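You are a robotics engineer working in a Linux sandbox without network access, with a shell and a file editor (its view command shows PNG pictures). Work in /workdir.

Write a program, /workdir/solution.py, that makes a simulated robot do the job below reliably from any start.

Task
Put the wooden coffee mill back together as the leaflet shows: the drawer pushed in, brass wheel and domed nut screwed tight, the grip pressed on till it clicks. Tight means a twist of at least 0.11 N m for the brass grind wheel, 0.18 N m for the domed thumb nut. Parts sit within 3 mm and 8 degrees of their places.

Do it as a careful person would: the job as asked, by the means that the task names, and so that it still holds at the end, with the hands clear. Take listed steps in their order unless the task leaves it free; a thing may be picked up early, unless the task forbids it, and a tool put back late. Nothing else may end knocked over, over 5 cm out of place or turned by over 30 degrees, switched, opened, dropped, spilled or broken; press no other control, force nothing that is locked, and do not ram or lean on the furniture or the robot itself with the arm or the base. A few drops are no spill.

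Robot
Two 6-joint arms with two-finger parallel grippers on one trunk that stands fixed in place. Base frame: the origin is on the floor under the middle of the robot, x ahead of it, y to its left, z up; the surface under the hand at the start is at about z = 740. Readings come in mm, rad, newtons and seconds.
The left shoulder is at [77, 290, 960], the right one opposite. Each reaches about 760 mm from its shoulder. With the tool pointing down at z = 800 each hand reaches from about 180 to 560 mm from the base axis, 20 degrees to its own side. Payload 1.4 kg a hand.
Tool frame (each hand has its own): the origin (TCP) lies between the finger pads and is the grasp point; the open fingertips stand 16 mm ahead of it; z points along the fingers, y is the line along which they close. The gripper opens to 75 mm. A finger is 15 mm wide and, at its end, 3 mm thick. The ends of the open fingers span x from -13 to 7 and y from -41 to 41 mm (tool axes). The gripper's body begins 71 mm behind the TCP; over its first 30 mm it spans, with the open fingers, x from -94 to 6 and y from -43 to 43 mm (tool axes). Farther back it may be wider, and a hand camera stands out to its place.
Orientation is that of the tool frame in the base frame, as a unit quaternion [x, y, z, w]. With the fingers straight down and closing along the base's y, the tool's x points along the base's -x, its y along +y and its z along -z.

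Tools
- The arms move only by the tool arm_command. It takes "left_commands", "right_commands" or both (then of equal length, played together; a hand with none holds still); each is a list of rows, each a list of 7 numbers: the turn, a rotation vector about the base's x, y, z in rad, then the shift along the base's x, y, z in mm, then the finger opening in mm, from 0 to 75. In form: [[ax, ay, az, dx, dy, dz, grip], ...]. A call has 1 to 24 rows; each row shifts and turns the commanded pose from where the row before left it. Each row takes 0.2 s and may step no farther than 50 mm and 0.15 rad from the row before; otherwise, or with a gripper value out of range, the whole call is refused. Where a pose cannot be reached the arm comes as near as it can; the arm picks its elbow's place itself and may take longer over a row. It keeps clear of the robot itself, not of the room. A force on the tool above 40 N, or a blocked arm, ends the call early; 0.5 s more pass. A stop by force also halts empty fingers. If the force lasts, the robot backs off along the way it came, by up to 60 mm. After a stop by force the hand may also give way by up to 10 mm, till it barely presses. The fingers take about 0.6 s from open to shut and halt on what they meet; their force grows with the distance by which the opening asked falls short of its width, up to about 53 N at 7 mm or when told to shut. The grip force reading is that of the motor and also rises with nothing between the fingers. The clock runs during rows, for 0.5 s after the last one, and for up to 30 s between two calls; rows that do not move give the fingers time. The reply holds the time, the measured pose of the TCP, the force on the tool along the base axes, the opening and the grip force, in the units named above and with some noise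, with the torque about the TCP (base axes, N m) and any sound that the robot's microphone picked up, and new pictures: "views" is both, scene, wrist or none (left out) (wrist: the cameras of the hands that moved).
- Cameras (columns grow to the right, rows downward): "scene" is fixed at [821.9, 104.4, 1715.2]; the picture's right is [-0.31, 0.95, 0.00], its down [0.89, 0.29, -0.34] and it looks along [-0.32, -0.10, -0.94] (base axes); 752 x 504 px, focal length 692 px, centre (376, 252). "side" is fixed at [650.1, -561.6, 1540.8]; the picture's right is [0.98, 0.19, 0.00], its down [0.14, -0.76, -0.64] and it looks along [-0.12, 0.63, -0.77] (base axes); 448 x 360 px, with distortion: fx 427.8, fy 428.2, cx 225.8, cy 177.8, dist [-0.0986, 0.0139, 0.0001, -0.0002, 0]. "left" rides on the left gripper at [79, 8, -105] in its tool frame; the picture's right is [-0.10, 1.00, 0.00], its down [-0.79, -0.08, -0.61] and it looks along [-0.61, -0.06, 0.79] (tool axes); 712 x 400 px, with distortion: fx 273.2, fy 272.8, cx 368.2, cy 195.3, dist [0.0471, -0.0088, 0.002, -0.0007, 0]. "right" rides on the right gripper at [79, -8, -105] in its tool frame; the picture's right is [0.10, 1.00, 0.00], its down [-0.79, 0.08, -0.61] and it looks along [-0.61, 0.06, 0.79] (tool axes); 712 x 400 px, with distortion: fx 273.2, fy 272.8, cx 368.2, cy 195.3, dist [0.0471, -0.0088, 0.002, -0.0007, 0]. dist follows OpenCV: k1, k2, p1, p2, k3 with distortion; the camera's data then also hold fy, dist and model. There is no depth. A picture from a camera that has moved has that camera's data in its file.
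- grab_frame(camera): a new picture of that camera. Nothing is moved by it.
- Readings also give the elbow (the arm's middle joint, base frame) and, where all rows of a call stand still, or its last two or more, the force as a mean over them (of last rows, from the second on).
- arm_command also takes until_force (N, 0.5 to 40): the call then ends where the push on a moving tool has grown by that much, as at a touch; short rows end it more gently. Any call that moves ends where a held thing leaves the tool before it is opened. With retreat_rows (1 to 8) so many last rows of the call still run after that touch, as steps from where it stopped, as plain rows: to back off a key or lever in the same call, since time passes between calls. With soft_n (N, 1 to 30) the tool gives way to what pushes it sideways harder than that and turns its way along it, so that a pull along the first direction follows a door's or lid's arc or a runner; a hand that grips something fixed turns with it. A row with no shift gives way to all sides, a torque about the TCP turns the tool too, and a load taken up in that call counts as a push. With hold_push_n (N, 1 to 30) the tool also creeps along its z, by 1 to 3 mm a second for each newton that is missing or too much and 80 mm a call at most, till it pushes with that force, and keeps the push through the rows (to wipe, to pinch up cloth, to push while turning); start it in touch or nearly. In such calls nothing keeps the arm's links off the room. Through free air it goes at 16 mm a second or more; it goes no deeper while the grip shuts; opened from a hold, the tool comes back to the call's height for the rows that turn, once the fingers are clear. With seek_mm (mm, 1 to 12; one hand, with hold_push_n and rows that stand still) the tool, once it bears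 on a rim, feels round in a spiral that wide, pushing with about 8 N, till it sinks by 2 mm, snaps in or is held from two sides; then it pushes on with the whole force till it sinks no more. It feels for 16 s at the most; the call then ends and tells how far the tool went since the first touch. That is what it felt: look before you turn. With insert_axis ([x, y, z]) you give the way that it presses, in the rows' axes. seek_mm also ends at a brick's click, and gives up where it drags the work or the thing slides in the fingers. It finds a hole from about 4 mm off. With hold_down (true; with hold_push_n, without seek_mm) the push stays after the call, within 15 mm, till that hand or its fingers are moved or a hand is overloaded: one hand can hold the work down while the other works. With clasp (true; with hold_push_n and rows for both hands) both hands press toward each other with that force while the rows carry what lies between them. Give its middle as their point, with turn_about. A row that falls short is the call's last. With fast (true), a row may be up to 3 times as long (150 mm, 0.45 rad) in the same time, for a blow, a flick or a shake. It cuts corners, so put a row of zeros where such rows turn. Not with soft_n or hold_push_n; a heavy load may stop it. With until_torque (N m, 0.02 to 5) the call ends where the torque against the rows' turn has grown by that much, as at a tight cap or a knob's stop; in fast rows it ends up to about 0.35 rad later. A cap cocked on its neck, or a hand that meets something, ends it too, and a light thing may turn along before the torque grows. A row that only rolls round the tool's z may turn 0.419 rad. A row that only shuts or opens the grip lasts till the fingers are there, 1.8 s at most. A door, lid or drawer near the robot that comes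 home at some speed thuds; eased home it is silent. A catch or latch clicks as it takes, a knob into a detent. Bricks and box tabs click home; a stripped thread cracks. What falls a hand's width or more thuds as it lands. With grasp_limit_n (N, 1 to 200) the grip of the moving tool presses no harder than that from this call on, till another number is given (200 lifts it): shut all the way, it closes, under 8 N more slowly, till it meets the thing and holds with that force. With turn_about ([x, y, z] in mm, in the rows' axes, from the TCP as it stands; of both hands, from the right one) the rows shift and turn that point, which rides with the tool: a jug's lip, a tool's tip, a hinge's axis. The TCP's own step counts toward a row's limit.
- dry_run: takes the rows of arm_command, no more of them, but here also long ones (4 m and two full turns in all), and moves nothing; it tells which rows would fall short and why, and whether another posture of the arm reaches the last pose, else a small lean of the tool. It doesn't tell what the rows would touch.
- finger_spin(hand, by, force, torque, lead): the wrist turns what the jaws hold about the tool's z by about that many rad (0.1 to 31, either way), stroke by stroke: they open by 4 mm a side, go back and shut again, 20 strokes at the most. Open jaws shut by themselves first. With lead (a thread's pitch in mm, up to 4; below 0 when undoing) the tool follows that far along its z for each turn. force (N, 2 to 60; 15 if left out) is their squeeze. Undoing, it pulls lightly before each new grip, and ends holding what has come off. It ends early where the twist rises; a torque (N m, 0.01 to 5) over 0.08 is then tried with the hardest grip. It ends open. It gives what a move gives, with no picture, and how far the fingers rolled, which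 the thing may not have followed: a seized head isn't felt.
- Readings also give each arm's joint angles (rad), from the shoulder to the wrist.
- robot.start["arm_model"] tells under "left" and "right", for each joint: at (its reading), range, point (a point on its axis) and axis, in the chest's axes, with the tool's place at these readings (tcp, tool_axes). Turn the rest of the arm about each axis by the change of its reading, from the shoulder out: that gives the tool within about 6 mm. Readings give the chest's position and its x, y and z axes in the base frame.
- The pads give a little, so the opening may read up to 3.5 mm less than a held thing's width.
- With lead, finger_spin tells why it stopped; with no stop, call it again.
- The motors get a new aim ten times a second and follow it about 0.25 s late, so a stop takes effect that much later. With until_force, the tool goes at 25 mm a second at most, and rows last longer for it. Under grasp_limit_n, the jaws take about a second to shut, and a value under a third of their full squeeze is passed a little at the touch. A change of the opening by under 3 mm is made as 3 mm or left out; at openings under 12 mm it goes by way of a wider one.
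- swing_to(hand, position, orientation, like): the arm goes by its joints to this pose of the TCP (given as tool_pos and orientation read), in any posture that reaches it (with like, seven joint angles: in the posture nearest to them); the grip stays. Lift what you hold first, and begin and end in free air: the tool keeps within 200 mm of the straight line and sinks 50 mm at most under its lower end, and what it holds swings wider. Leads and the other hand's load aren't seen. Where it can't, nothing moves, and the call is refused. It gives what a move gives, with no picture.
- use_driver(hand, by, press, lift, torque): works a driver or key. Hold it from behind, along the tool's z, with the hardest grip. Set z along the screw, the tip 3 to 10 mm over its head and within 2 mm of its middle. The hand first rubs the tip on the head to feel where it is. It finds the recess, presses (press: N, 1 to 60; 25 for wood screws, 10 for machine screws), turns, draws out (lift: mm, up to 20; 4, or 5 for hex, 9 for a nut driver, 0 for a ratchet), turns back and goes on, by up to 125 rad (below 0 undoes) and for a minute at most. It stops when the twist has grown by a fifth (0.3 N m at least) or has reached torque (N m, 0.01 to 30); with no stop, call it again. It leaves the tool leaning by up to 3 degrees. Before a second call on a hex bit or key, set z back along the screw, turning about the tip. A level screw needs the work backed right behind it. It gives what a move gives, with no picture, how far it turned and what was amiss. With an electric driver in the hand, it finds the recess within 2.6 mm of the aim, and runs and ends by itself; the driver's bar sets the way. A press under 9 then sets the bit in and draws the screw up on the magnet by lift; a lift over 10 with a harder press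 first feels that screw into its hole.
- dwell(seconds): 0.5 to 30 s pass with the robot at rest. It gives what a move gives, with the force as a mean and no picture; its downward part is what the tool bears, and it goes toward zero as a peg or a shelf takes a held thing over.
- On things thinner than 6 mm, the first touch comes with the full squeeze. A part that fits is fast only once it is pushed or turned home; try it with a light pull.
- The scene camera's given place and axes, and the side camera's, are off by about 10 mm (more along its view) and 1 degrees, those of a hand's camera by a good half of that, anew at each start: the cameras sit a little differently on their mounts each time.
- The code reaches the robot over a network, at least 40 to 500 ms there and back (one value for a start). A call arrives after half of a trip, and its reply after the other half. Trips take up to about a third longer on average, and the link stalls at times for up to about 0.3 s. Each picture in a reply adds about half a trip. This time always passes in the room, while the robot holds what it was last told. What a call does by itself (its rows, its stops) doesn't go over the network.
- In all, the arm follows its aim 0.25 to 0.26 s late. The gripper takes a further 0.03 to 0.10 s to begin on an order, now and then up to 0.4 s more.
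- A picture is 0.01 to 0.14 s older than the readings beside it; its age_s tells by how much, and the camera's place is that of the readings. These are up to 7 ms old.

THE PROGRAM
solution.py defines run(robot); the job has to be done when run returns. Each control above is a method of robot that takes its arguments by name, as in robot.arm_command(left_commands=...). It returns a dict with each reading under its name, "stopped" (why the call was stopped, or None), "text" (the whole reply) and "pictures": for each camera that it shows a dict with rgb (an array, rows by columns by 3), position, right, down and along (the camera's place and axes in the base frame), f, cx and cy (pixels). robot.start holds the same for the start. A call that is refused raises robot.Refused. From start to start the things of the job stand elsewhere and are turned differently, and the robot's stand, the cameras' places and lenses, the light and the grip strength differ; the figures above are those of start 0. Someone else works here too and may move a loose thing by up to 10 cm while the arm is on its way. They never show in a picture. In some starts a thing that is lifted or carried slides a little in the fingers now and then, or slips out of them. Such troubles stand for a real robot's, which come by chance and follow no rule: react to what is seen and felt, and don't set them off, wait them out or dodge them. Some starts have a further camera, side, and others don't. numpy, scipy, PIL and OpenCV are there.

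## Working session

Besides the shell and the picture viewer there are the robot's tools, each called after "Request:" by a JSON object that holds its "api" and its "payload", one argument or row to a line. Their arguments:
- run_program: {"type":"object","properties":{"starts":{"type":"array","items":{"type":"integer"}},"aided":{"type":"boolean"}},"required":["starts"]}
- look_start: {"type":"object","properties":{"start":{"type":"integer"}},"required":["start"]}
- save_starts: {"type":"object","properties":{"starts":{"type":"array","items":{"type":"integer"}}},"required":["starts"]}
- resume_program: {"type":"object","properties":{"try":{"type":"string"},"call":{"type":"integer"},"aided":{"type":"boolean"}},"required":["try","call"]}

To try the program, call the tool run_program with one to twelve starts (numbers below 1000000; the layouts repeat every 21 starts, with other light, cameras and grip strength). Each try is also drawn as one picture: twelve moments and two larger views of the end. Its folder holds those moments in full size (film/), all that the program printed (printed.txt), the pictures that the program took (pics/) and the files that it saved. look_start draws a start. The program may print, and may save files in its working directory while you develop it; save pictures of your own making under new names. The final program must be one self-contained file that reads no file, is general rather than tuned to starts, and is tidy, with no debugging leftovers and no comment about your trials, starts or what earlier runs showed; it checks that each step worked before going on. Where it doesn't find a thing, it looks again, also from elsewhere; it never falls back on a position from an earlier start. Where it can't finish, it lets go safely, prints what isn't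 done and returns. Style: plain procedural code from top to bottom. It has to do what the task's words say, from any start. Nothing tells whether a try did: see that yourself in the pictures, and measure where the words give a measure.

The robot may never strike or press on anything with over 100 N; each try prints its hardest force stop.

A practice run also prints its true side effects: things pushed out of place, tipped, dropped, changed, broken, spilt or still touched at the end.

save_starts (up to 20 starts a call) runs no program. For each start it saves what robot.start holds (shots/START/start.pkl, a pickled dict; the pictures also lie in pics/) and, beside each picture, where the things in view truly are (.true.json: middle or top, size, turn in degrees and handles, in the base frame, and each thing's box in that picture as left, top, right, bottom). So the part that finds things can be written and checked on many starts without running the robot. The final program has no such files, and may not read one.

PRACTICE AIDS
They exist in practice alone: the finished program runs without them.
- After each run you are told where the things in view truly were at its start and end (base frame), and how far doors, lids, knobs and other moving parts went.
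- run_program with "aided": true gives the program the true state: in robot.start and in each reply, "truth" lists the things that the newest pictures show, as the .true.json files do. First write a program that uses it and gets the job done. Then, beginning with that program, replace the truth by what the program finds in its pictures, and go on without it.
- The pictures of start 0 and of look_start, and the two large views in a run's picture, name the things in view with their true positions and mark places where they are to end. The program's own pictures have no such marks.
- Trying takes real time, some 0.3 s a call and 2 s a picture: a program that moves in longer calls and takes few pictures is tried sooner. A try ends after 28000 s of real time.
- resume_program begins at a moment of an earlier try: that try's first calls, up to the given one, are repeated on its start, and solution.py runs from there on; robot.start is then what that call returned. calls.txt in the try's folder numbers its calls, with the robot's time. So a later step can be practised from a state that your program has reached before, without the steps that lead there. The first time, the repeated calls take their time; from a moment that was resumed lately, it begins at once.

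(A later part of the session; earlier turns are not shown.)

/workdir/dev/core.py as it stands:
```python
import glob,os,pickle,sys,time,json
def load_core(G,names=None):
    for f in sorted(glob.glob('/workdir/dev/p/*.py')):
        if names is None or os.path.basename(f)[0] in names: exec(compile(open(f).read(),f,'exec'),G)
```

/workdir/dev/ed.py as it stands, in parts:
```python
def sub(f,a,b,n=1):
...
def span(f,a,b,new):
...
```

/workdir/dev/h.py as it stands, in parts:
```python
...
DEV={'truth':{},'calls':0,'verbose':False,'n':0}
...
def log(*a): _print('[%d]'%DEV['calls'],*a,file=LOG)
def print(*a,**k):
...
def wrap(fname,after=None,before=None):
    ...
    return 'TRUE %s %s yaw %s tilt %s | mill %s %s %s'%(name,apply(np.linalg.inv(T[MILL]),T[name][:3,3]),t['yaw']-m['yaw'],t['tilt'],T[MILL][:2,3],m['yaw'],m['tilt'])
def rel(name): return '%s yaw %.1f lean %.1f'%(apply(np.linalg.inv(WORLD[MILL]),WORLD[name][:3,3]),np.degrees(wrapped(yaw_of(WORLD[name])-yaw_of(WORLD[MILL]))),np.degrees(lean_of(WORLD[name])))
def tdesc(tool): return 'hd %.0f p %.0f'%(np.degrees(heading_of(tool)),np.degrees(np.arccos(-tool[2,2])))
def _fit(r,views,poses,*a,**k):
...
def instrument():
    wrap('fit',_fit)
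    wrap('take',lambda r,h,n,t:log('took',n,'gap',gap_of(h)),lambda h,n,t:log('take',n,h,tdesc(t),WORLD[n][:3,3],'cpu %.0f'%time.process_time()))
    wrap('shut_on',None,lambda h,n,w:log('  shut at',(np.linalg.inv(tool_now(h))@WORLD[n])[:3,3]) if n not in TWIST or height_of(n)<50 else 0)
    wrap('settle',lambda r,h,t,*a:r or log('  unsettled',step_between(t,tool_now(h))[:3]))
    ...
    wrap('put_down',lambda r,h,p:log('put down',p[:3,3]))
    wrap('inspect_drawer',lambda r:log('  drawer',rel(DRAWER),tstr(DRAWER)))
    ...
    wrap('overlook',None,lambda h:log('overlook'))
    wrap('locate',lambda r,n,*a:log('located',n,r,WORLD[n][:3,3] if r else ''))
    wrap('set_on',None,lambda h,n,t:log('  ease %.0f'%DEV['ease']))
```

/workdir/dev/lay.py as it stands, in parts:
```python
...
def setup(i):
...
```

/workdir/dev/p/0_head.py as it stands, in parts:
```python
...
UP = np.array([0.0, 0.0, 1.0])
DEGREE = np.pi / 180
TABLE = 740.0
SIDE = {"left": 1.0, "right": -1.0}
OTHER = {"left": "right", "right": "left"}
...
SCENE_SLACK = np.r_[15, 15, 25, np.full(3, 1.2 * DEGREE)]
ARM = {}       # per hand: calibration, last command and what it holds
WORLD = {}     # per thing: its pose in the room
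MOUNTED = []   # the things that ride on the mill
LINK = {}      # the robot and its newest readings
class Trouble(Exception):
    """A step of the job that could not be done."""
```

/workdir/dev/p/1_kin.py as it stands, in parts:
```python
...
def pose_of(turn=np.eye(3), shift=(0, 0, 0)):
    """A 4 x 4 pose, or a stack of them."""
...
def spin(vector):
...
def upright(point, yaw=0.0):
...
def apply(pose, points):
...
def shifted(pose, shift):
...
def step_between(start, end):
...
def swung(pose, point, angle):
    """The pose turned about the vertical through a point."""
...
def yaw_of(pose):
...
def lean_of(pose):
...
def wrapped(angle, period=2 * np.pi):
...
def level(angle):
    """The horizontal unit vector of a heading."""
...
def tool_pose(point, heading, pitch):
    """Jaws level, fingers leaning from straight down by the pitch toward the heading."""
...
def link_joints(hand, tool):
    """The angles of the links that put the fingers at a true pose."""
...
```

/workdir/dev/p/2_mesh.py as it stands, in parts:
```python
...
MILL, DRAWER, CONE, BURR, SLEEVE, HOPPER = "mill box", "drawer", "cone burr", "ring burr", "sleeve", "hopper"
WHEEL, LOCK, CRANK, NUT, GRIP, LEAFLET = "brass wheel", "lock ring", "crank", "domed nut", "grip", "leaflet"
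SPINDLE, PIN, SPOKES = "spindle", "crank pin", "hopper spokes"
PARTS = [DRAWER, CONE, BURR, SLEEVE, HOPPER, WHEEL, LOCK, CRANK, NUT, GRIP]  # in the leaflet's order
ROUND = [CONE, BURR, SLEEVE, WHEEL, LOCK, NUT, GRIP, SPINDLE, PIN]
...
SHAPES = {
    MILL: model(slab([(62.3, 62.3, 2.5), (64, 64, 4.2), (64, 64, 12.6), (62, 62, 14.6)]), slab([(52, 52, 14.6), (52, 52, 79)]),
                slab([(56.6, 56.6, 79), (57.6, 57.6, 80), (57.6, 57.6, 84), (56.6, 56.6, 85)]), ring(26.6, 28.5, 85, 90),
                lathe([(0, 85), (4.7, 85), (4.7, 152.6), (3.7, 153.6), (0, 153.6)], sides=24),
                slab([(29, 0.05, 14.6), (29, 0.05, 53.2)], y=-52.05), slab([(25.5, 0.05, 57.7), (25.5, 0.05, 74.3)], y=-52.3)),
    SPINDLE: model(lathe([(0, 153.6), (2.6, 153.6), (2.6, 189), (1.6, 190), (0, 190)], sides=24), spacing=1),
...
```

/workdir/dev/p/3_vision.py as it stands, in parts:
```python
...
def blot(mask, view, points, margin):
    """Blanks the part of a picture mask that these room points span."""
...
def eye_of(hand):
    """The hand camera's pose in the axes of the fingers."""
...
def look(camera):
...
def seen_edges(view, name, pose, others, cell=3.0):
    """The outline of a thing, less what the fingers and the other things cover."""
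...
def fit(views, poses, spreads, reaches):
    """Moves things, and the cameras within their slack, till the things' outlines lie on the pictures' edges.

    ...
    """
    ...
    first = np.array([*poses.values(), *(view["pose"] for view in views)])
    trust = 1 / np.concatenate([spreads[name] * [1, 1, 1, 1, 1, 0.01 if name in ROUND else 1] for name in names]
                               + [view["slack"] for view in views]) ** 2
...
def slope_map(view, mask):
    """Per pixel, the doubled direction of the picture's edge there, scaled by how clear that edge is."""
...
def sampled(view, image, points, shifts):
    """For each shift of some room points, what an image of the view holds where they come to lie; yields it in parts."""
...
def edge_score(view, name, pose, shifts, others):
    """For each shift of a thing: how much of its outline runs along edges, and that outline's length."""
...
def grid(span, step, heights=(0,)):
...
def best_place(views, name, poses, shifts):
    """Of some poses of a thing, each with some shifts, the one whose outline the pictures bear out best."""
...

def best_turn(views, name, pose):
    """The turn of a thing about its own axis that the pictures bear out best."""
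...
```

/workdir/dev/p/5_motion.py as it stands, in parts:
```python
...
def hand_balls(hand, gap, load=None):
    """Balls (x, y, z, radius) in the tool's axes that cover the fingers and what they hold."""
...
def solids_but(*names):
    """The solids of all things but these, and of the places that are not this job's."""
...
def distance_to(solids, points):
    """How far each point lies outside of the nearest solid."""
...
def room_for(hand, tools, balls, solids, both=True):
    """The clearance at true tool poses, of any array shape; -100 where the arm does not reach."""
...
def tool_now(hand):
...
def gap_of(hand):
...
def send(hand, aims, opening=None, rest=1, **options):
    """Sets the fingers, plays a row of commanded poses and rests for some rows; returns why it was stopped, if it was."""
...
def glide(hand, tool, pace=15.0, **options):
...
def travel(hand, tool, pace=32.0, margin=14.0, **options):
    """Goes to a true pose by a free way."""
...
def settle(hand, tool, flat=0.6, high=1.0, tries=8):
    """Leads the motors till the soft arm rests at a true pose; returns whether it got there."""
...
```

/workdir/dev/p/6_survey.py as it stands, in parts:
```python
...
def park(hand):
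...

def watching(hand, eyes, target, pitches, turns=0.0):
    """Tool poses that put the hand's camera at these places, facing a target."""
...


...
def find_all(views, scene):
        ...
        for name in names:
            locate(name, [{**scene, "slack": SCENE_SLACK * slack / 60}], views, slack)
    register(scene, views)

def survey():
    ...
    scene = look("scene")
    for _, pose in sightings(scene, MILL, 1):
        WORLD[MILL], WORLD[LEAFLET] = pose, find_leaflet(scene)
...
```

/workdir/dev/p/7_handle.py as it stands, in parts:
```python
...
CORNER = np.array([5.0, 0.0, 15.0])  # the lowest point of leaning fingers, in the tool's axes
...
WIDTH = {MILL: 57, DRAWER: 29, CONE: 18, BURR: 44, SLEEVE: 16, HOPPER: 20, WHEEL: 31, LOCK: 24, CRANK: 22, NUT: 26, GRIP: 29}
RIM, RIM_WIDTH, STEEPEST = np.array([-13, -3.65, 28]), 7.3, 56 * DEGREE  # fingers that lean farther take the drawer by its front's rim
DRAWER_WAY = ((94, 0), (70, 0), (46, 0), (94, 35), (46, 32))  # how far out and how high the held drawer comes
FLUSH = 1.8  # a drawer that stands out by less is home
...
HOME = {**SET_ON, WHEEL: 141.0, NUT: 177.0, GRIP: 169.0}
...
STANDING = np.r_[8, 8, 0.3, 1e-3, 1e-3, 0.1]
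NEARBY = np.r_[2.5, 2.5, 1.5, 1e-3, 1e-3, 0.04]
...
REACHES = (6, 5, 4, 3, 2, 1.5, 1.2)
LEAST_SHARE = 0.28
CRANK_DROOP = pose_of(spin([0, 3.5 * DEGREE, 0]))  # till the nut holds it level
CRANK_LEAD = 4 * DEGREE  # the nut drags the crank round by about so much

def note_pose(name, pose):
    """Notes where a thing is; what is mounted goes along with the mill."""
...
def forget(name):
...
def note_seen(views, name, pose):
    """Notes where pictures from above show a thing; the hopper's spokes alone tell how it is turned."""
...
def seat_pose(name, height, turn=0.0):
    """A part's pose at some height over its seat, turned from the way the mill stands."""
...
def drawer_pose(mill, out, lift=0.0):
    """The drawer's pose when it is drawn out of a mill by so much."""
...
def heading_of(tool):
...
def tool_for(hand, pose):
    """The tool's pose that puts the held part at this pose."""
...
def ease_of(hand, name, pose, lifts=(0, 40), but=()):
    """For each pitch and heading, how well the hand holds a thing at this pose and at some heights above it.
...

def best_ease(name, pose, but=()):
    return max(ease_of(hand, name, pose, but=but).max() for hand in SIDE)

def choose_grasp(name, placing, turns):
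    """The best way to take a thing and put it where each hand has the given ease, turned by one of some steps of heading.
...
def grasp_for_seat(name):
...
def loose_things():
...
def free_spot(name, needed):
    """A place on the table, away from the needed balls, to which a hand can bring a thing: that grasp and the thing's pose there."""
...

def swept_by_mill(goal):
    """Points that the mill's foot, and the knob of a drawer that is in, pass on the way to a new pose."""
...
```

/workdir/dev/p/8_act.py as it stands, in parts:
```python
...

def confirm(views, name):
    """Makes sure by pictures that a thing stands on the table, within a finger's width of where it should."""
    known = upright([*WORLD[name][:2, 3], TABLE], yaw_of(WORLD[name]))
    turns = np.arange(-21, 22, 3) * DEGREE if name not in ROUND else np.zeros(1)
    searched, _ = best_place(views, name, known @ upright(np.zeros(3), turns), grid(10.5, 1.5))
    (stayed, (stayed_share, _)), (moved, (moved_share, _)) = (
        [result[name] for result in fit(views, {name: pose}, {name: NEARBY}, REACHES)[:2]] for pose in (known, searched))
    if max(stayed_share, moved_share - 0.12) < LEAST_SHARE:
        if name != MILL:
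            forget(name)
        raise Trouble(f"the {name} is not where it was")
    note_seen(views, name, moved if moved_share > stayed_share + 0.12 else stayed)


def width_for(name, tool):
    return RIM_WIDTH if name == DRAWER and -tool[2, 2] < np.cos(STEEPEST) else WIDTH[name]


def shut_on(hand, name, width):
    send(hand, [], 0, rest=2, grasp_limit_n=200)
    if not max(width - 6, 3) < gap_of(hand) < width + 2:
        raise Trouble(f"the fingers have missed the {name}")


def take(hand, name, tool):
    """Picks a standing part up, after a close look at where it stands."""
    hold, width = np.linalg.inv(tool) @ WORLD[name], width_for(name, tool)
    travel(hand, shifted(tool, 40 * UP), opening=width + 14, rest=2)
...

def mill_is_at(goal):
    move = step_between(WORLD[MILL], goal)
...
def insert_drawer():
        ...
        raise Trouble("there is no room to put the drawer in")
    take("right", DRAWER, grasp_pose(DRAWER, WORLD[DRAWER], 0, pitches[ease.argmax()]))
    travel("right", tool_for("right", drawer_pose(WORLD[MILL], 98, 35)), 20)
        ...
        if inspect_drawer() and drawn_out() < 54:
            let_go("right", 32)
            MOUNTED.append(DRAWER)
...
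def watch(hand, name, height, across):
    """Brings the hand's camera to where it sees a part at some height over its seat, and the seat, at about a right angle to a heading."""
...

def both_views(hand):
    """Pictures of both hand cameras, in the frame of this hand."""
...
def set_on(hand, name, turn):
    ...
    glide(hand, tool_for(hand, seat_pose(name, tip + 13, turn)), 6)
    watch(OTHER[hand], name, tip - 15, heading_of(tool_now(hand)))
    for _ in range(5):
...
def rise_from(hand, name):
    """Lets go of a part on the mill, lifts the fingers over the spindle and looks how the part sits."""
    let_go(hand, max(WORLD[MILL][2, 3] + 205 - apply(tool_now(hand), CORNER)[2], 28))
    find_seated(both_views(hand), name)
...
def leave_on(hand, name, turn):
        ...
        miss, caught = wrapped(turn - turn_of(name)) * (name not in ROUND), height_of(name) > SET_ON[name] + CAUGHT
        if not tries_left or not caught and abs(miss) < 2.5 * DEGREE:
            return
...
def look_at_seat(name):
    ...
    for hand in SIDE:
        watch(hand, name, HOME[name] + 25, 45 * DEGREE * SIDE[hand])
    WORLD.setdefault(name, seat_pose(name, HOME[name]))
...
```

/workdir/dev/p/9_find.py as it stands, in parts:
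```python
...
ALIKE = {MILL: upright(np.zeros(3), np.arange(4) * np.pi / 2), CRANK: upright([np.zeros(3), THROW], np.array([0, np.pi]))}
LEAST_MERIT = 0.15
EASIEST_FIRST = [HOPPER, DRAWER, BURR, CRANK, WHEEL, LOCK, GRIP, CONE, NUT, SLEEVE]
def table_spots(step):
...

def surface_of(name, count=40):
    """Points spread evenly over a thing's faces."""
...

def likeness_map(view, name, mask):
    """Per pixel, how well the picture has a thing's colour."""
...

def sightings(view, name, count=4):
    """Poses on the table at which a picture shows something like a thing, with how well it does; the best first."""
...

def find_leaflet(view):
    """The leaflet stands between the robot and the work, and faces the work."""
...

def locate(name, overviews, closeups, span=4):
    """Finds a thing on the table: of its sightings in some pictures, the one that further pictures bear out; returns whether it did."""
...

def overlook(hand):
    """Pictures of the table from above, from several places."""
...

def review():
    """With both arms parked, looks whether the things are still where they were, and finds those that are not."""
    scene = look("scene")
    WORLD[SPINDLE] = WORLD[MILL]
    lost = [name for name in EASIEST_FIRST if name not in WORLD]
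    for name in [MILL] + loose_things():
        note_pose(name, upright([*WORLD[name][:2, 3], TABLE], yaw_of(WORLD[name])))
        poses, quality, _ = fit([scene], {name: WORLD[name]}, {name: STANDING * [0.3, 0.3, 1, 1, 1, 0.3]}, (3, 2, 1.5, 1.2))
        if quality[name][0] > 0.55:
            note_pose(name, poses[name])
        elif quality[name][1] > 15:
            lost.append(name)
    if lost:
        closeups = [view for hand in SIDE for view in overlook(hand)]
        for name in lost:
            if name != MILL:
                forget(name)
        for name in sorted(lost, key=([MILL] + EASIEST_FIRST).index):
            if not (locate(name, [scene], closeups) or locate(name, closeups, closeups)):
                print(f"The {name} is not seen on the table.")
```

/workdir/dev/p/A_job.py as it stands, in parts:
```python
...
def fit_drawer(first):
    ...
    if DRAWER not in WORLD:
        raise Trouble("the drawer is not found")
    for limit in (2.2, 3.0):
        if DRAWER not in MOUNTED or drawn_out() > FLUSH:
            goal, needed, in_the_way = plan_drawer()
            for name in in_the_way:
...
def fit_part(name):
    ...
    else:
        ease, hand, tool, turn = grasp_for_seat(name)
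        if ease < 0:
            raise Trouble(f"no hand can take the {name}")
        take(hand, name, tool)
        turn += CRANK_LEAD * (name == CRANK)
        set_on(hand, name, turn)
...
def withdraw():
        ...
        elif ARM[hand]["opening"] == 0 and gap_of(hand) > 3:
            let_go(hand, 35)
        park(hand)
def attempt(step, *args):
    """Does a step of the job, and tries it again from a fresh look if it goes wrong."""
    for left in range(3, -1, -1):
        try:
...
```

```bash
cd /workdir/dev; cp -r p p_bak47; cat > e1.py <<'E'
from ed import *
# ---- shapes
s=open('p/2_mesh.py').read().rstrip('\n')+'''
# Per part: the directions, in its own axes, that may point down once it has fallen over. Plain rings are alike either way up.
FALLEN = {DRAWER: [(1, 0, 0), (-1, 0, 0), (0, 1, 0), (0, 0.07, 1)], CRANK: [(0.025, 1, 0), (0.025, -1, 0), (-0.07, 0, 1)],
          CONE: [(1, 0, 0.28), UP], HOPPER: [(1, 0, -0.48), UP], NUT: [(1, 0, 0), UP], GRIP: [(1, 0, -0.15), UP],
          **dict.fromkeys((BURR, SLEEVE, WHEEL, LOCK), [(1, 0, 0)])}


def surface_of(name, count=40):
    """Points spread evenly over a thing's faces."""
    triangles, random = SHAPES[name]["triangles"], np.random.default_rng(0)
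    area = np.linalg.norm(np.cross(triangles[:, 1] - triangles[:, 0], triangles[:, 2] - triangles[:, 0]), axis=1)
    return np.einsum("nk,nkj->nj", random.dirichlet(np.ones(3), count), triangles[random.choice(len(area), count, p=area / area.sum())])


def middle_of(name):
    points = SHAPES[name]["points"]
    return (points.min(0) + points.max(0)) / 2


def downs_of(name, sides=1):
    """The directions in a thing's own axes that may point down, its foot's first; a turned part is tried on so many sides."""
    downs = [-UP]
    for down in FALLEN.get(name, ()):
        count = sides if name not in (DRAWER, CRANK) and down[0] else 1
        downs += list(spin(np.outer(np.arange(count) * 2 * np.pi / count, UP)) @ down / np.linalg.norm(down))
    return np.array(downs)


def touching(name, pose):
    """A thing's pose when it is lowered or raised till it just touches the table."""
    return shifted(pose, (TABLE - pose[2, 3] - min((SHAPES[name]["points"] @ pose[2, :3]).min(), 0)) * UP)


def resting(name, pose, down=None):
    """A thing's pose when it is tipped about its middle to rest on the table: on a given side, or on the nearest."""
    downs = downs_of(name, 360)
    now = pose[:3, :3] @ (downs[(downs @ pose[2, :3]).argmin()] if down is None else down)
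    tip = spin(level(np.arctan2(now[0], -now[1])) * np.arccos(np.clip(-now[2], -1, 1)))
    return touching(name, pose_of(tip @ pose[:3, :3], apply(pose, middle_of(name))) @ upright(-middle_of(name)))


def spins_freely(name, pose):
    """Whether a thing looks the same however it is turned about the vertical."""
    return name in ROUND and abs(pose[2, 2]) > 0.8


'''
open('p/2_mesh.py','w').write(s)
sub('p/3_vision.py','[1, 1, 1, 1, 1, 0.01 if name in ROUND else 1] for name in names]','[1, 1, 1, 1, 1, 0.01 if spins_freely(name, poses[name]) else 1] for name in names]')
span('p/3_vision.py','def best_turn','\n\n\n','''def best_turn(views, name, pose, most=20):
    """The turn of a thing about its own axis, by at most so many degrees, that the pictures bear out best."""
    return best_place(views, name, pose @ upright(np.zeros(3), np.arange(-most, most + 1) * DEGREE), np.zeros((1, 3)))[0]''')
# ---- finding
span('p/9_find.py','YAWS = ','LEAST_MERIT','')
span('p/9_find.py','def surface_of','def likeness_map','')
span('p/9_find.py','def sightings','def find_leaflet','''def turns_of(name, pose):
    """The turns about the vertical in which to look for a thing. The mill faces away from the robot, as the leaflet does."""
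    if name == MILL:
        return yaw_of(WORLD.get(MILL, upright(np.zeros(3), np.pi / 2))) + np.arange(-44, 46, 4) * DEGREE
    if spins_freely(name, pose):
        return np.zeros(1)
    return np.arange(0, 360, 6 if name in (DRAWER, CRANK) else 12) * DEGREE


def sightings(view, name, down=-UP, count=4):
    """Poses on the table at which a picture shows something like a thing with some side down, and how well it does; the best first."""
    mask = view["free"].copy()
    for other, pose in WORLD.items():
        if other != name and (name != MILL or other not in MOUNTED):
            blot(mask, view, apply(pose, SHAPES[other]["points"][::3]), 1)
    likeness, surface = likeness_map(view, name, mask), surface_of(name)
    rest = shifted(resting(name, upright(-middle_of(name)), down), -TABLE * UP)
    spots = table_spots(4 if name == MILL else 2.5)
    near = cv2.GaussianBlur(likeness, (0, 0), 4)
    spots = spots[np.concatenate(list(sampled(view, near, apply(rest, middle_of(name))[None], spots)))[:, 0] > (0.3 if name == MILL else 0.12)]
    view = {**view, "slope": slope_map(view, mask), "free": np.ones_like(mask), "fingers": {}}
    tiles = np.rint(spots[:, :2] / 140) @ [1, 99]
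    scores, yaws = np.zeros(len(spots)), np.zeros(len(spots))
    for tile in np.unique(tiles):
        inside = np.where(tiles == tile)[0]
        centre = spots[inside].mean(0)
        for yaw in turns_of(name, rest):
            pose, shifts = upright(centre, yaw) @ rest, spots[inside] - centre
            edges, length = edge_score(view, name, pose, shifts, {})
            colour = np.concatenate([part.mean(1) for part in sampled(view, likeness, apply(pose, surface), shifts)])
            score = edges / (length + 5) * np.sqrt(colour)
            yaws[inside[score > scores[inside]]] = yaw
            scores[inside] = np.maximum(scores[inside], score)
    found = []
    while len(found) < count and scores.max(initial=0) > 0:
        best = scores.argmax()
        found.append((scores[best], upright(spots[best], yaws[best]) @ rest))
        scores[np.linalg.norm(spots - spots[best], axis=1) < 22] = 0
    return found


''')
sub('p/6_survey.py','sightings(scene, MILL, 1)','sightings(scene, MILL, count=1)')
span('p/9_find.py','def locate','def overlook','''def candidates(name, overviews, closeups, downs=(-UP,), span=4):
    """Where a thing may be: its sightings in some pictures, checked in further ones. Each has a merit, a share of edges and a pose."""
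    found = []
    for score, pose, view in sorted(((*seen, view) for view in overviews for down in downs for seen in sightings(view, name, down)),
                                    key=lambda seen: -seen[0])[:12]:
        if score > LEAST_MERIT:
            views = [view] + sorted((other for other in closeups if other is not view), key=lambda other: -len(seen_edges(other, name, pose, WORLD)))[:8]
            ways = [pose] if spins_freely(name, pose) or name == MILL else [pose, swung(pose, apply(pose, middle_of(name)), np.pi)]
            pose, _ = best_place(views, name, ways, grid(span, 1.5))
            poses, quality, _ = fit(views, {name: pose}, {name: STANDING}, (4, 3, 2, 1.5, 1.2, 1))
            share, length = quality[name]
            pose = best_turn(views[:3], SPOKES, poses[name], 90) if name == HOPPER else poses[name]
            found.append((score * share * length / (length + 40), share, pose))
    return sorted((choice for choice in found if choice[0] > LEAST_MERIT), key=lambda choice: -choice[0])


def examine(name, pose):
    """Looks closely, from two sides, whether a part lies about where it was sighted and on which side; returns whether it does."""
    middle, views = apply(pose, middle_of(name)), []
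    hand, WORLD[name] = "left" if middle[1] > 0 else "right", pose
    for across in (45 * DEGREE, -45 * DEGREE):
        watch(hand, middle, 0, across, 45 * DEGREE)
        views.append(look(hand))
    park(hand)
    del WORLD[name]
    for _, share, pose in candidates(name, views, views, downs_of(name))[:1]:
        if share > GOOD_SHARE:
            WORLD[name] = pose
    return name in WORLD


''')
span('p/9_find.py','def review',None,'''def review():
    """With both arms parked, looks whether the things are still where they were, and finds those that are not."""
    scene = look("scene")
    WORLD[SPINDLE] = WORLD[MILL]
    lost = [name for name in EASIEST_FIRST if name not in WORLD]
    for name in [MILL] + loose_things():
        note_pose(name, resting(name, WORLD[name]))
        poses, quality, _ = fit([scene], {name: WORLD[name]}, {name: STANDING * [0.3, 0.3, 1, 1, 1, 0.3]}, (3, 2, 1.5, 1.2))
        if quality[name][0] > GOOD_SHARE:
            note_pose(name, poses[name])
        elif quality[name][1] > 15:
            lost.append(name)
            if name != MILL:
                forget(name)
    closeups = [view for hand in SIDE for view in overlook(hand)] if lost else []
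    if MILL in lost:
        for _, _, pose in candidates(MILL, [scene], closeups)[:1]:
            note_pose(MILL, pose)
    for name in (name for name in EASIEST_FIRST if name in lost):
        places = [pose for overviews in ([scene], closeups) for _, _, pose in candidates(name, overviews, closeups, downs_of(name))[:2]]
        if not any(examine(name, pose) for pose in places):
            print(f"The {name} is not seen on the table.")


''')
sub('p/6_survey.py','''            locate(name, [{**scene, "slack": SCENE_SLACK * slack / 60}], views, slack)
''','''            for _, _, pose in candidates(name, [{**scene, "slack": SCENE_SLACK * slack / 60}], views, span=slack)[:1]:
                WORLD[name] = pose
''')
# ---- handling
sub('p/7_handle.py','LEAST_SHARE = 0.28\n','LEAST_SHARE, GOOD_SHARE = 0.28, 0.56  # of an outline, that has to lie on edges\n')
sub('p/7_handle.py','CRANK_LEAD = 4 * DEGREE','CRANK_LEAD = 4.5 * DEGREE')
sub('p/7_handle.py','''def swept_by_mill''','''def pinches_of(name):
    """All ways to hold a part: tool poses in its own axes, in rows of pitches, each row's width and how awkward each way is."""
    pitches, points = np.arange(0, 360, 10) * DEGREE, SHAPES[name]["points"][::3]
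    rows = [(tool_pose(middle, heading * DEGREE, pitches) @ upright([-x, 0, -z]), width, 0.3 * z)
            for middle, width, headings in PINCHES[name] for heading in headings for x, z in PAD_POINTS]
    holds, widths, costs = (np.array(values) for values in zip(*rows))
    costs = np.repeat(costs[:, None], len(pitches), 1)
    for row, width, cost in zip(holds, widths, costs):
        x, y, z = np.moveaxis((points - row[:, None, :3, 3]) @ row[:, :3, :3], -1, 0)
        aside, back = abs(y) - width / 2, 16.5 - z
        cost[((back > 0) & (x < 7.5) & (x > -10 - 0.73 * back) & (aside < 10 + 0.3 * back) & ((aside > 1.2) | (back > 74))).any(1)] = np.inf
    return holds, widths, costs


def costs_at(hand, name, poses, pinches, sink, backs=(0,)):
    """How awkward each way to hold a part is at some poses that have the same side down; the fingers may sink so far into the table."""
    (holds, widths, costs), solids = pinches, solids_but(name)
    balls, first = hand_balls(hand, widths.max() + 14), poses[0] @ holds
    lowest = (first[..., 2, :3] @ balls[:, :3].T + first[..., 2, 3:] - balls[:, 3]).min(-1)
    usable = np.isfinite(costs) & (lowest > TABLE - sink) & (first[..., 2, 2] < -0.4)
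    room = np.min([room_for(hand, poses[:, None] @ holds[usable] @ upright(-back * UP), balls, solids, False) for back in backs], axis=0)
    total = np.full((len(poses),) + costs.shape, np.inf, np.float32)
    total[:, usable] = np.where(room > 1, costs[usable] + 2 * np.maximum(12 - room, 0) + 15 * abs(first[usable, 2, 1]), np.inf)
    return total


def plan_regrasp(name):
    """The first of one or two moves that stand a part up at a handy place: the hand, its pose, the width and where the part goes.

    The hand turns the part by changing its pitch, and may let it go a little askew, to tip the rest of the way by itself.
    """
    pinches, middle = pinches_of(name), middle_of(name)
    spots = grid(280, 40) + [520, 0, TABLE]
    spots = spots[(abs(spots[:, 0] - 520) < 100) & (spots[:, 1] < (0 if name == DRAWER else 300))]
    room = distance_to(solids_but(name), spots + 6 * UP) - np.linalg.norm(SHAPES[name]["points"] - middle, axis=1).max()
    spots = spots[[k for k in np.argsort(0.05 * np.linalg.norm(spots - WORLD[name][:3, 3], axis=1) - np.minimum(room, 60)) if room[k] > 8][:16]]
    if not len(spots):
        raise Trouble(f"there is no free place for the {name}")
    turned = upright(spots[:, None] * [1, 1, 0], np.arange(0, 360, 20) * DEGREE).reshape(-1, 4, 4)
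    places = [turned @ resting(name, upright(-middle), down) for down in downs_of(name, 4) if down[2] < 0.9]
    placing = {hand: [costs_at(hand, name, poses, pinches, 3) for poses in places] for hand in SIDE}
    wanted = {DRAWER: 20 * DEGREE, CRANK: yaw_of(WORLD[MILL])}.get(name, yaw_of(turned))
    askew, standing = range(-2, 3), 60 * np.maximum(abs(wrapped(yaw_of(turned) - wanted)) - 0.4, 0)
    finishing = {hand: (placing[hand][0] + standing[:, None, None]).min(0) for hand in SIDE}
    finishing = {hand: np.min([np.roll(cost, step, 1) + 4 * step ** 2 for step in askew], axis=0) for hand, cost in finishing.items()}
    best = (np.inf,)
    for hand in SIDE:
        taking = costs_at(hand, name, WORLD[name][None], pinches, -1, (0, 40))[0]
        for side, poses in enumerate(places):
            onward = 25 + np.min([(placing[other][side] + finishing[other]).min((1, 2)) for other in SIDE], axis=0)
            for step in askew:
                total = np.roll(taking, step, 1) + placing[hand][side] + (onward if side else np.minimum(onward, standing))[:, None, None]
                place, row, pitch = np.unravel_index(total.argmin(), total.shape)
                if total.min() + 4 * step ** 2 < best[0]:
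                    taken = pinches[0][row, (pitch - step) % 36]
                    pose = touching(name, poses[place] @ pinches[0][row, pitch] @ np.linalg.inv(taken))
                    best = (total.min() + 4 * step ** 2, hand, WORLD[name] @ taken, pinches[1][row], pose)
    if len(best) == 1:
        raise Trouble(f"no hand can take the {name} as it lies")
    return best[1:]


def swept_by_mill''')
sub('p/7_handle.py','DRAWER_WAY = ','''# Per part: where it can be pinched however it lies, how wide it is there, and from which headings (degrees).
ALL_ROUND = range(0, 360, 30)
PINCHES = {DRAWER: [((0, 20, 16), 52, (90, 270)), ((0, -14.6, 20.5), 29, (0, 180))], HOPPER: [(8 * UP, 52, ALL_ROUND), (45 * UP, 20, ALL_ROUND)],
           **{name: [(height * UP, WIDTH[name], ALL_ROUND)]
              for name, height in {CONE: 21, BURR: 10, SLEEVE: 12, WHEEL: 7, LOCK: 5, CRANK: 12.5, NUT: 8, GRIP: 26}.items()}}
PAD_POINTS = ((2, 12), (-6, 12), (-2, 8), (-4, 2))  # x and z in the tool's axes
DRAWER_WAY = ''')
span('p/7_handle.py','def best_ease','def choose_grasp','')
span('p/8_act.py','def confirm','def width_for','''def confirm(views, name):
    """Makes sure by pictures that a thing rests on the table, within a finger's width of where it should."""
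    known = resting(name, WORLD[name])
    turns = np.zeros(1) if spins_freely(name, known) else np.arange(-21, 22, 3) * DEGREE
    searched, _ = best_place(views, name, swung(known, apply(known, middle_of(name)), turns), grid(10.5, 1.5))
    (stayed, (stayed_share, _)), (moved, (moved_share, _)) = (
        [result[name] for result in fit(views, {name: pose}, {name: NEARBY}, REACHES)[:2]] for pose in (known, searched))
    pose, share = (moved, moved_share) if moved_share > stayed_share + 0.12 else (stayed, stayed_share)
    if share < (LEAST_SHARE if name == MILL else GOOD_SHARE):
        if name != MILL:
            forget(name)
        raise Trouble(f"the {name} is not where it was")
    note_seen(views, name, pose)


def look_at(hand, name):
    """Confirms a part below the hand, from higher up if something hides it."""
    views = [look(hand)]
    if len(seen_edges(views[0], name, WORLD[name], WORLD)) < 0.6 * len(seen_edges(views[0], name, WORLD[name], {})):
        low = tool_now(hand)
        glide(hand, shifted(low, 50 * UP), rest=2)
        views.append(look(hand))
        glide(hand, low)
    confirm(views, name)


''')
span('p/8_act.py','def take','def mill_is_at','''def take(hand, name, tool, width, back=UP):
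    """Picks a part off the table, after a close look at it; the hand comes to it from some way back."""
    hold = np.linalg.inv(tool) @ WORLD[name]
    travel(hand, shifted(tool, 40 * back), opening=width + 14, rest=2)
    look_at(hand, name)
    tool = WORLD[name] @ np.linalg.inv(hold)
    if room_for(hand, tool, hand_balls(hand, width + 14), solids_but(name)) < -3.5:
        raise Trouble(f"the {name} cannot be taken that way")
    glide(hand, shifted(tool, 4 * back), 10)
    glide(hand, tool, 3)
    if not settle(hand, tool, 1.0, 1.0, 4) and np.linalg.norm(step_between(tool_now(hand), tool)[:3]) > 4:
        raise Trouble(f"the fingers do not get down to the {name}")
    shut_on(hand, name, width)
    ARM[hand].update(load=(name, np.linalg.inv(tool_now(hand)) @ WORLD[name]), held=gap_of(hand), origin=WORLD[name])
    glide(hand, shifted(tool, 40 * UP), 12)


def let_go(hand, away):
    """Opens the fingers and draws them away from what they held."""
    ARM[hand]["load"] = None
    send(hand, [], max(gap_of(hand), ARM[hand]["held"]) + 12)
    glide(hand, shifted(tool_now(hand), away), 14)


def put_down(hand, pose):
    """Puts the held part on the table."""
    name = ARM[hand]["load"][0]
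    travel(hand, tool_for(hand, shifted(pose, 40 * UP)), 20)
    glide(hand, tool_for(hand, shifted(pose, 7 * UP)), 8)
    glide(hand, tool_for(hand, shifted(pose, -1.5 * UP)), 3)
    let_go(hand, 40 * (UP if name == DRAWER else -tool_now(hand)[:3, 2]))
    look_at(hand, name)


def is_handy(name):
    """Whether a part stands so that it can be taken in the usual way and, once the drawer is in, be set on."""
    if lean_of(WORLD[name]) > 0.3:
        return False
    if DRAWER in MOUNTED:
        return grasp_for_seat(name)[0] > 0
    return max(ease_of(hand, name, WORLD[name], but=(MILL, SPINDLE)).max() for hand in SIDE) > 0


def stand_up(name):
    """Brings a part that has fallen over or rolled away to stand at a handy place."""
    for _ in range(4):
        if is_handy(name):
            return
        hand, tool, width, pose = plan_regrasp(name)
        take(hand, name, tool, width, -tool[:3, 2])
        put_down(hand, pose)
        park(hand)
    raise Trouble(f"the {name} does not come to stand")


def move_aside(name, needed):
    stand_up(name)
    hand, tool, pose = free_spot(name, needed)
    take(hand, name, tool, width_for(name, tool))
    put_down(hand, pose)
    park(hand)


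''')
sub('p/8_act.py','pitches[ease.argmax()]))','pitches[ease.argmax()]), WIDTH[DRAWER])')
sub('p/8_act.py','let_go("right", 32)','let_go("right", 32 * UP)')
sub('p/8_act.py','apply(tool_now(hand), CORNER)[2], 28))','apply(tool_now(hand), CORNER)[2], 28) * UP)')
sub('p/A_job.py','let_go(hand, 35)','let_go(hand, 35 * UP)')
span('p/8_act.py','def watch','def both_views','''def watch(hand, target, depth, across, slope=17 * DEGREE):
    """Brings the hand's camera to look down at a point, and at what is within some depth under it, at about a right angle to a heading."""
    random = np.random.default_rng(2)
    bearings, slopes = random.uniform(-np.pi, np.pi, 2000), slope + random.uniform(-12, 23, 2000) * DEGREE
    distances = random.uniform(190, 280, 2000)
    eyes = target + distances[:, None] * (np.sin(slopes)[:, None] * UP - np.cos(slopes)[:, None] * level(bearings))
    tools = watching(hand, eyes, target, np.pi / 2 - slopes - random.uniform(18, 40, 2000) * DEGREE)
    room = room_for(hand, tools, hand_balls(hand, 75), solids_but())
    lowest = np.linalg.inv(tools @ eye_of(hand)) @ np.r_[target - depth * UP, 1]
    merit = (np.minimum(room, 45) - 1000 * (room < 20) - 60 * np.cos(bearings - across) ** 2 - 0.1 * distances - 20 * abs(slopes - slope)
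             - 8 * (link_joints(hand, tools)[:, 4:] ** 2).sum(1) + 200 * np.minimum(lowest[:, 1] / lowest[:, 2] + 0.5, 0))
    if merit.max() < -500:
        raise Trouble(f"the {hand} hand finds no place to watch from")
    travel(hand, tools[merit.argmax()], opening=75, rest=2)


''')
sub('p/8_act.py','watch(OTHER[hand], name, tip - 15, heading_of(tool_now(hand)))','watch(OTHER[hand], seat_pose(name, tip - 15)[:3, 3], tip - 15 - HOME[name], heading_of(tool_now(hand)))')
sub('p/8_act.py','watch(hand, name, HOME[name] + 25, 45 * DEGREE * SIDE[hand])','watch(hand, seat_pose(name, HOME[name] + 25)[:3, 3], 25, 45 * DEGREE * SIDE[hand])')
sub('p/8_act.py','abs(miss) < 2.5 * DEGREE','abs(miss) < 2.2 * DEGREE')
sub('p/A_job.py','''        ease, hand, tool, turn = grasp_for_seat(name)
        if ease < 0:
            raise Trouble(f"no hand can take the {name}")
        take(hand, name, tool)
''','''        stand_up(name)
        _, hand, tool, turn = grasp_for_seat(name)
        take(hand, name, tool, WIDTH[name])
''')
sub('p/A_job.py','''        raise Trouble("the drawer is not found")
''','''        raise Trouble("the drawer is not found")
    if DRAWER not in MOUNTED:
        stand_up(DRAWER)
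''')
sub('p/A_job.py','range(3, -1, -1)','range(5, -1, -1)')
sub('h.py',"lambda r,h,n,t:log('took',n,'gap',gap_of(h)),lambda h,n,t:log('take',n,h,tdesc(t),WORLD[n][:3,3],","lambda r,h,n,t,*a:log('took',n,'gap',gap_of(h)),lambda h,n,t,*a:log('take',n,h,tdesc(t),WORLD[n][:3,3],'lean %.0f'%np.degrees(lean_of(WORLD[n])),")
sub('h.py',"    wrap('locate',lambda r,n,*a:log('located',n,r,WORLD[n][:3,3] if r else ''))","""    wrap('candidates',lambda r,n,o,*a,**k:log('cands',n,len(o),*['| %.2f %.2f %s %.0f'%(m,s,apply(P,middle_of(n))[:2].round(),np.degrees(lean_of(P))) for m,s,P in r[:4]]))
    wrap('examine',lambda r,n,P:log('examined',n,r,'%s %.0f'%(apply(WORLD[n],middle_of(n)),np.degrees(lean_of(WORLD[n]))) if r else '',tabs(n)))
    wrap('plan_regrasp',lambda r,n:log('regrasp',n,r[0],tdesc(r[1]),'w',r[2],'to',apply(r[3],middle_of(n)),'lean %.0f'%np.degrees(lean_of(r[3])),tdesc(r[3]@np.linalg.inv(WORLD[n])@r[1]),'cpu %.0f'%time.process_time()))""")
sub('h.py',"def rel(name)","""def tabs(name):
    if not DEV.get('aided'): return ''
    LINK['robot'].grab_frame(camera='scene'); t=DEV['truth'][name]; return 'TRUE %s tilt %s yaw %s'%(t['centre'],t['tilt'],t['yaw'])
def rel(name)""")
sub('h.py',"'hd %.0f p %.0f'%(np.degrees(heading_of(tool)),np.degrees(np.arccos(-tool[2,2])))","'hd %.0f p %.0f'%(np.degrees(heading_of(tool)),np.degrees(np.arctan2(-tool[2,0],-tool[2,2])))+(' jaw %.0f'%np.degrees(np.arcsin(tool[2,1])) if abs(tool[2,1])>.1 else '')")
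E
PYTHONPATH=. python3 e1.py; cat > t53.py <<'E'
from lay import *
import time
def tdesc(tool): return 'hd %.0f p %.0f'%(np.degrees(heading_of(tool)),np.degrees(np.arctan2(-tool[2,0],-tool[2,2])))+(' jaw %.0f'%np.degrees(np.arcsin(tool[2,1])) if abs(tool[2,1])>.1 else '')
rng=np.random.default_rng(int(sys.argv[1]))
for name in PARTS:
  for di,down in enumerate(downs_of(name)):
    if di==0 and name not in (CRANK,DRAWER): continue
    setup(int(rng.integers(20)))
    for e in PARTS[:PARTS.index(name)]: WORLD[e]=drawer_pose(WORLD[MILL],0) if e==DRAWER else seat_pose(e,HOME[e]); MOUNTED.append(e)
    p0=WORLD[name][:3,3]
    while True:
        P=upright(p0+[*rng.normal(0,60,2),0],rng.uniform(0,7))@resting(name,upright(-middle_of(name)),down); P=resting(name,P@upright(np.zeros(3),rng.uniform(0,7)*(name==HOPPER)))
        if distance_to(solids_but(name),apply(P,SHAPES[name]['points'][::20])).min()>3 and P[0,3]<700: break
    WORLD[name]=P; t=time.time(); s='%s %.0f at %s:'%(name,np.degrees(lean_of(P)),P[:2,3].round())
    try:
        for k in range(4):
            if is_handy(name): s+=' OK'; break
            h,tool,w,pose=plan_regrasp(name); s+=' [%s w%d %s > %s lean %.0f]'%(h[0],w,tdesc(tool),tdesc(pose@np.linalg.inv(WORLD[name])@tool),np.degrees(lean_of(pose))); WORLD[name]=resting(name,pose)
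    except Trouble as e: s+=' FAIL '+str(e)
    print(s,'%.0fs'%(time.time()-t),flush=True)
E
timeout 560 python3 t53.py 0
```

```text
drawer 0 at [ 695. -210.]: OK 0s
drawer 90 at [683. -88.]: FAIL no hand can take the drawer as it lies 0s
drawer 90 at [ 618. -195.]: FAIL no hand can take the drawer as it lies 0s
drawer 90 at [ 636. -169.]: FAIL no hand can take the drawer as it lies 0s
drawer 176 at [ 675. -147.]: FAIL there is no free place for the drawer 0s
cone burr 106 at [ 557. -101.]: FAIL no hand can take the cone burr as it lies 4s
cone burr 180 at [629.  -5.]: FAIL no hand can take the cone burr as it lies 3s
ring burr 90 at [ 421. -139.]: [r w44 hd 15 p -10 > hd -80 p -10 lean 90] [r w44 hd 100 p 50 > hd -100 p -40 lean 0] OK 55s
sleeve 90 at [ 607. -135.]: FAIL no hand can take the sleeve as it lies 14s
hopper 64 at [ 438. -157.]: [r w20 hd -108 p -34 > hd -30 p 30 lean 0] OK 11s
hopper 180 at [ 529. -173.]: [r w52 hd -106 p -60 > hd -46 p 49 jaw 27 lean 73] [r w20 hd -56 p 6 > hd 20 p 60 lean 10] OK 21s
brass wheel 90 at [453. 185.]: [l w31 hd -3 p 10 > hd -60 p 30 lean 110] [r w31 hd -60 p 30 > hd -100 p -40 lean 20] OK 43s
lock ring 90 at [550. 340.]: [l w24 hd 39 p 10 > hd 100 p 10 lean 90] [l w24 hd 100 p -40 > hd -0 p 50 lean 0] OK 36s
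crank 0 at [432. 100.]: OK 1s
crank 90 at [493. 249.]: FAIL no hand can take the crank as it lies 6s
crank 90 at [497. 182.]: FAIL no hand can take the crank as it lies 6s
crank 176 at [543. 221.]: FAIL no hand can take the crank as it lies 5s
domed nut 90 at [620. -10.]: FAIL no hand can take the domed nut as it lies 18s
domed nut 180 at [686. -22.]: FAIL no hand can take the domed nut as it lies 16s
grip 81 at [531. 159.]: [l w29 hd 19 p 9 > hd 80 p 9 lean 81] [l w29 hd 80 p -41 > hd -0 p 40 lean 0] OK 53s
grip 180 at [507. 251.]: [l w29 hd 82 p -40 > hd -90 p 49 lean 91] [l w29 hd -90 p -31 > hd -90 p 50 lean 0] OK 49s
```

```bash
cd /workdir/dev; cat > t54.py <<'E'
from lay import *
import time
def tdesc(tool): return 'hd %.0f p %.0f'%(np.degrees(heading_of(tool)),np.degrees(np.arctan2(-tool[2,0],-tool[2,2])))+(' jaw %.0f'%np.degrees(np.arcsin(tool[2,1])) if abs(tool[2,1])>.1 else '')
setup(5)
for n in PARTS: del WORLD[n]
for name in PARTS:
  pin=pinches_of(name)
  for di,down in enumerate(downs_of(name)):
    if di==0 and name not in (CRANK,DRAWER): continue
    s='%-11s %3.0f valid %4d '%(name,np.degrees(np.arccos(-down[2])),np.isfinite(pin[2]).sum())
    for spot in ([450,180],[540,-160],[560,260],[620,0],[620,-150],[690,-100]):
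        P=upright([*spot,0],np.arange(0,360,20)*DEGREE)@resting(name,upright(-middle_of(name)),down)
        ok=np.any([np.isfinite(costs_at(h,name,P,pin,-1,(0,40))).any((1,2)) for h in SIDE],0)
        s+=' '+''.join('#' if o else '.' for o in ok)
    print(s,flush=True)
E
timeout 560 python3 t54.py
```

```text
drawer        0 valid  206  ################## ################## ################## .................. ################## .....###..........
drawer       90 valid  206  ....##.......##... ....#........##... ......#.....#.#... .................. .............#.... ..................
drawer       90 valid  206  ....##.......##... ....#........##... ......#.....#.#... .................. .............#.... ..................
drawer       90 valid  206  #........##....... #........#........ .#........#....... .................. .................. ..................
drawer      176 valid  206  ################## ################## ################## ..........#....... ################## ..............###.
cone burr   106 valid  242  ######.....####### .............##... ....###.....##.... .................. .................. ..................
cone burr   180 valid  242  .................. .................. .................. .................. .................. ..................
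ring burr    90 valid 1728  ################## ################## ################## ..####.##..####.## ################## #####.########.###
sleeve       90 valid 1728  ################## ################## ################## .................. #####...######...# .##.......##......
hopper       64 valid  558  ################## ################.# ################## ###.###.....###..# ################## ######...####....#
hopper      180 valid  558  ################## ################## ################## ################## ################## ##################
brass wheel  90 valid 1728  ################## ################## ################## ...#........#..... #####...######...# .##.......##......
lock ring    90 valid 1728  ################## ################## ################## .................. #####...######...# .##.......##......
crank         0 valid  506  ################## ################## ################## ....###....#.###.. ################## #######........###
crank        90 valid  506  ##.......######### ..#......#........ ##......#........# .................. .................. ..................
crank        90 valid  506  ##.########.....## ##................ #.........#......# .................. .................. ..................
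crank       176 valid  506  .................. .................. .................. .................. .................. ..................
domed nut    90 valid 1728  ################## ################## ################## ...#.............. #####...######...# .##.......##......
domed nut   180 valid 1728  ################## ################## ################## #..#..#..#..#..#.. ################## ##################
grip         81 valid 1728  ################## ################## ################## ......#.....#..... #####...######...# .##......###......
grip        180 valid 1728  ################## ################## ################## .................. ################## ##################
```

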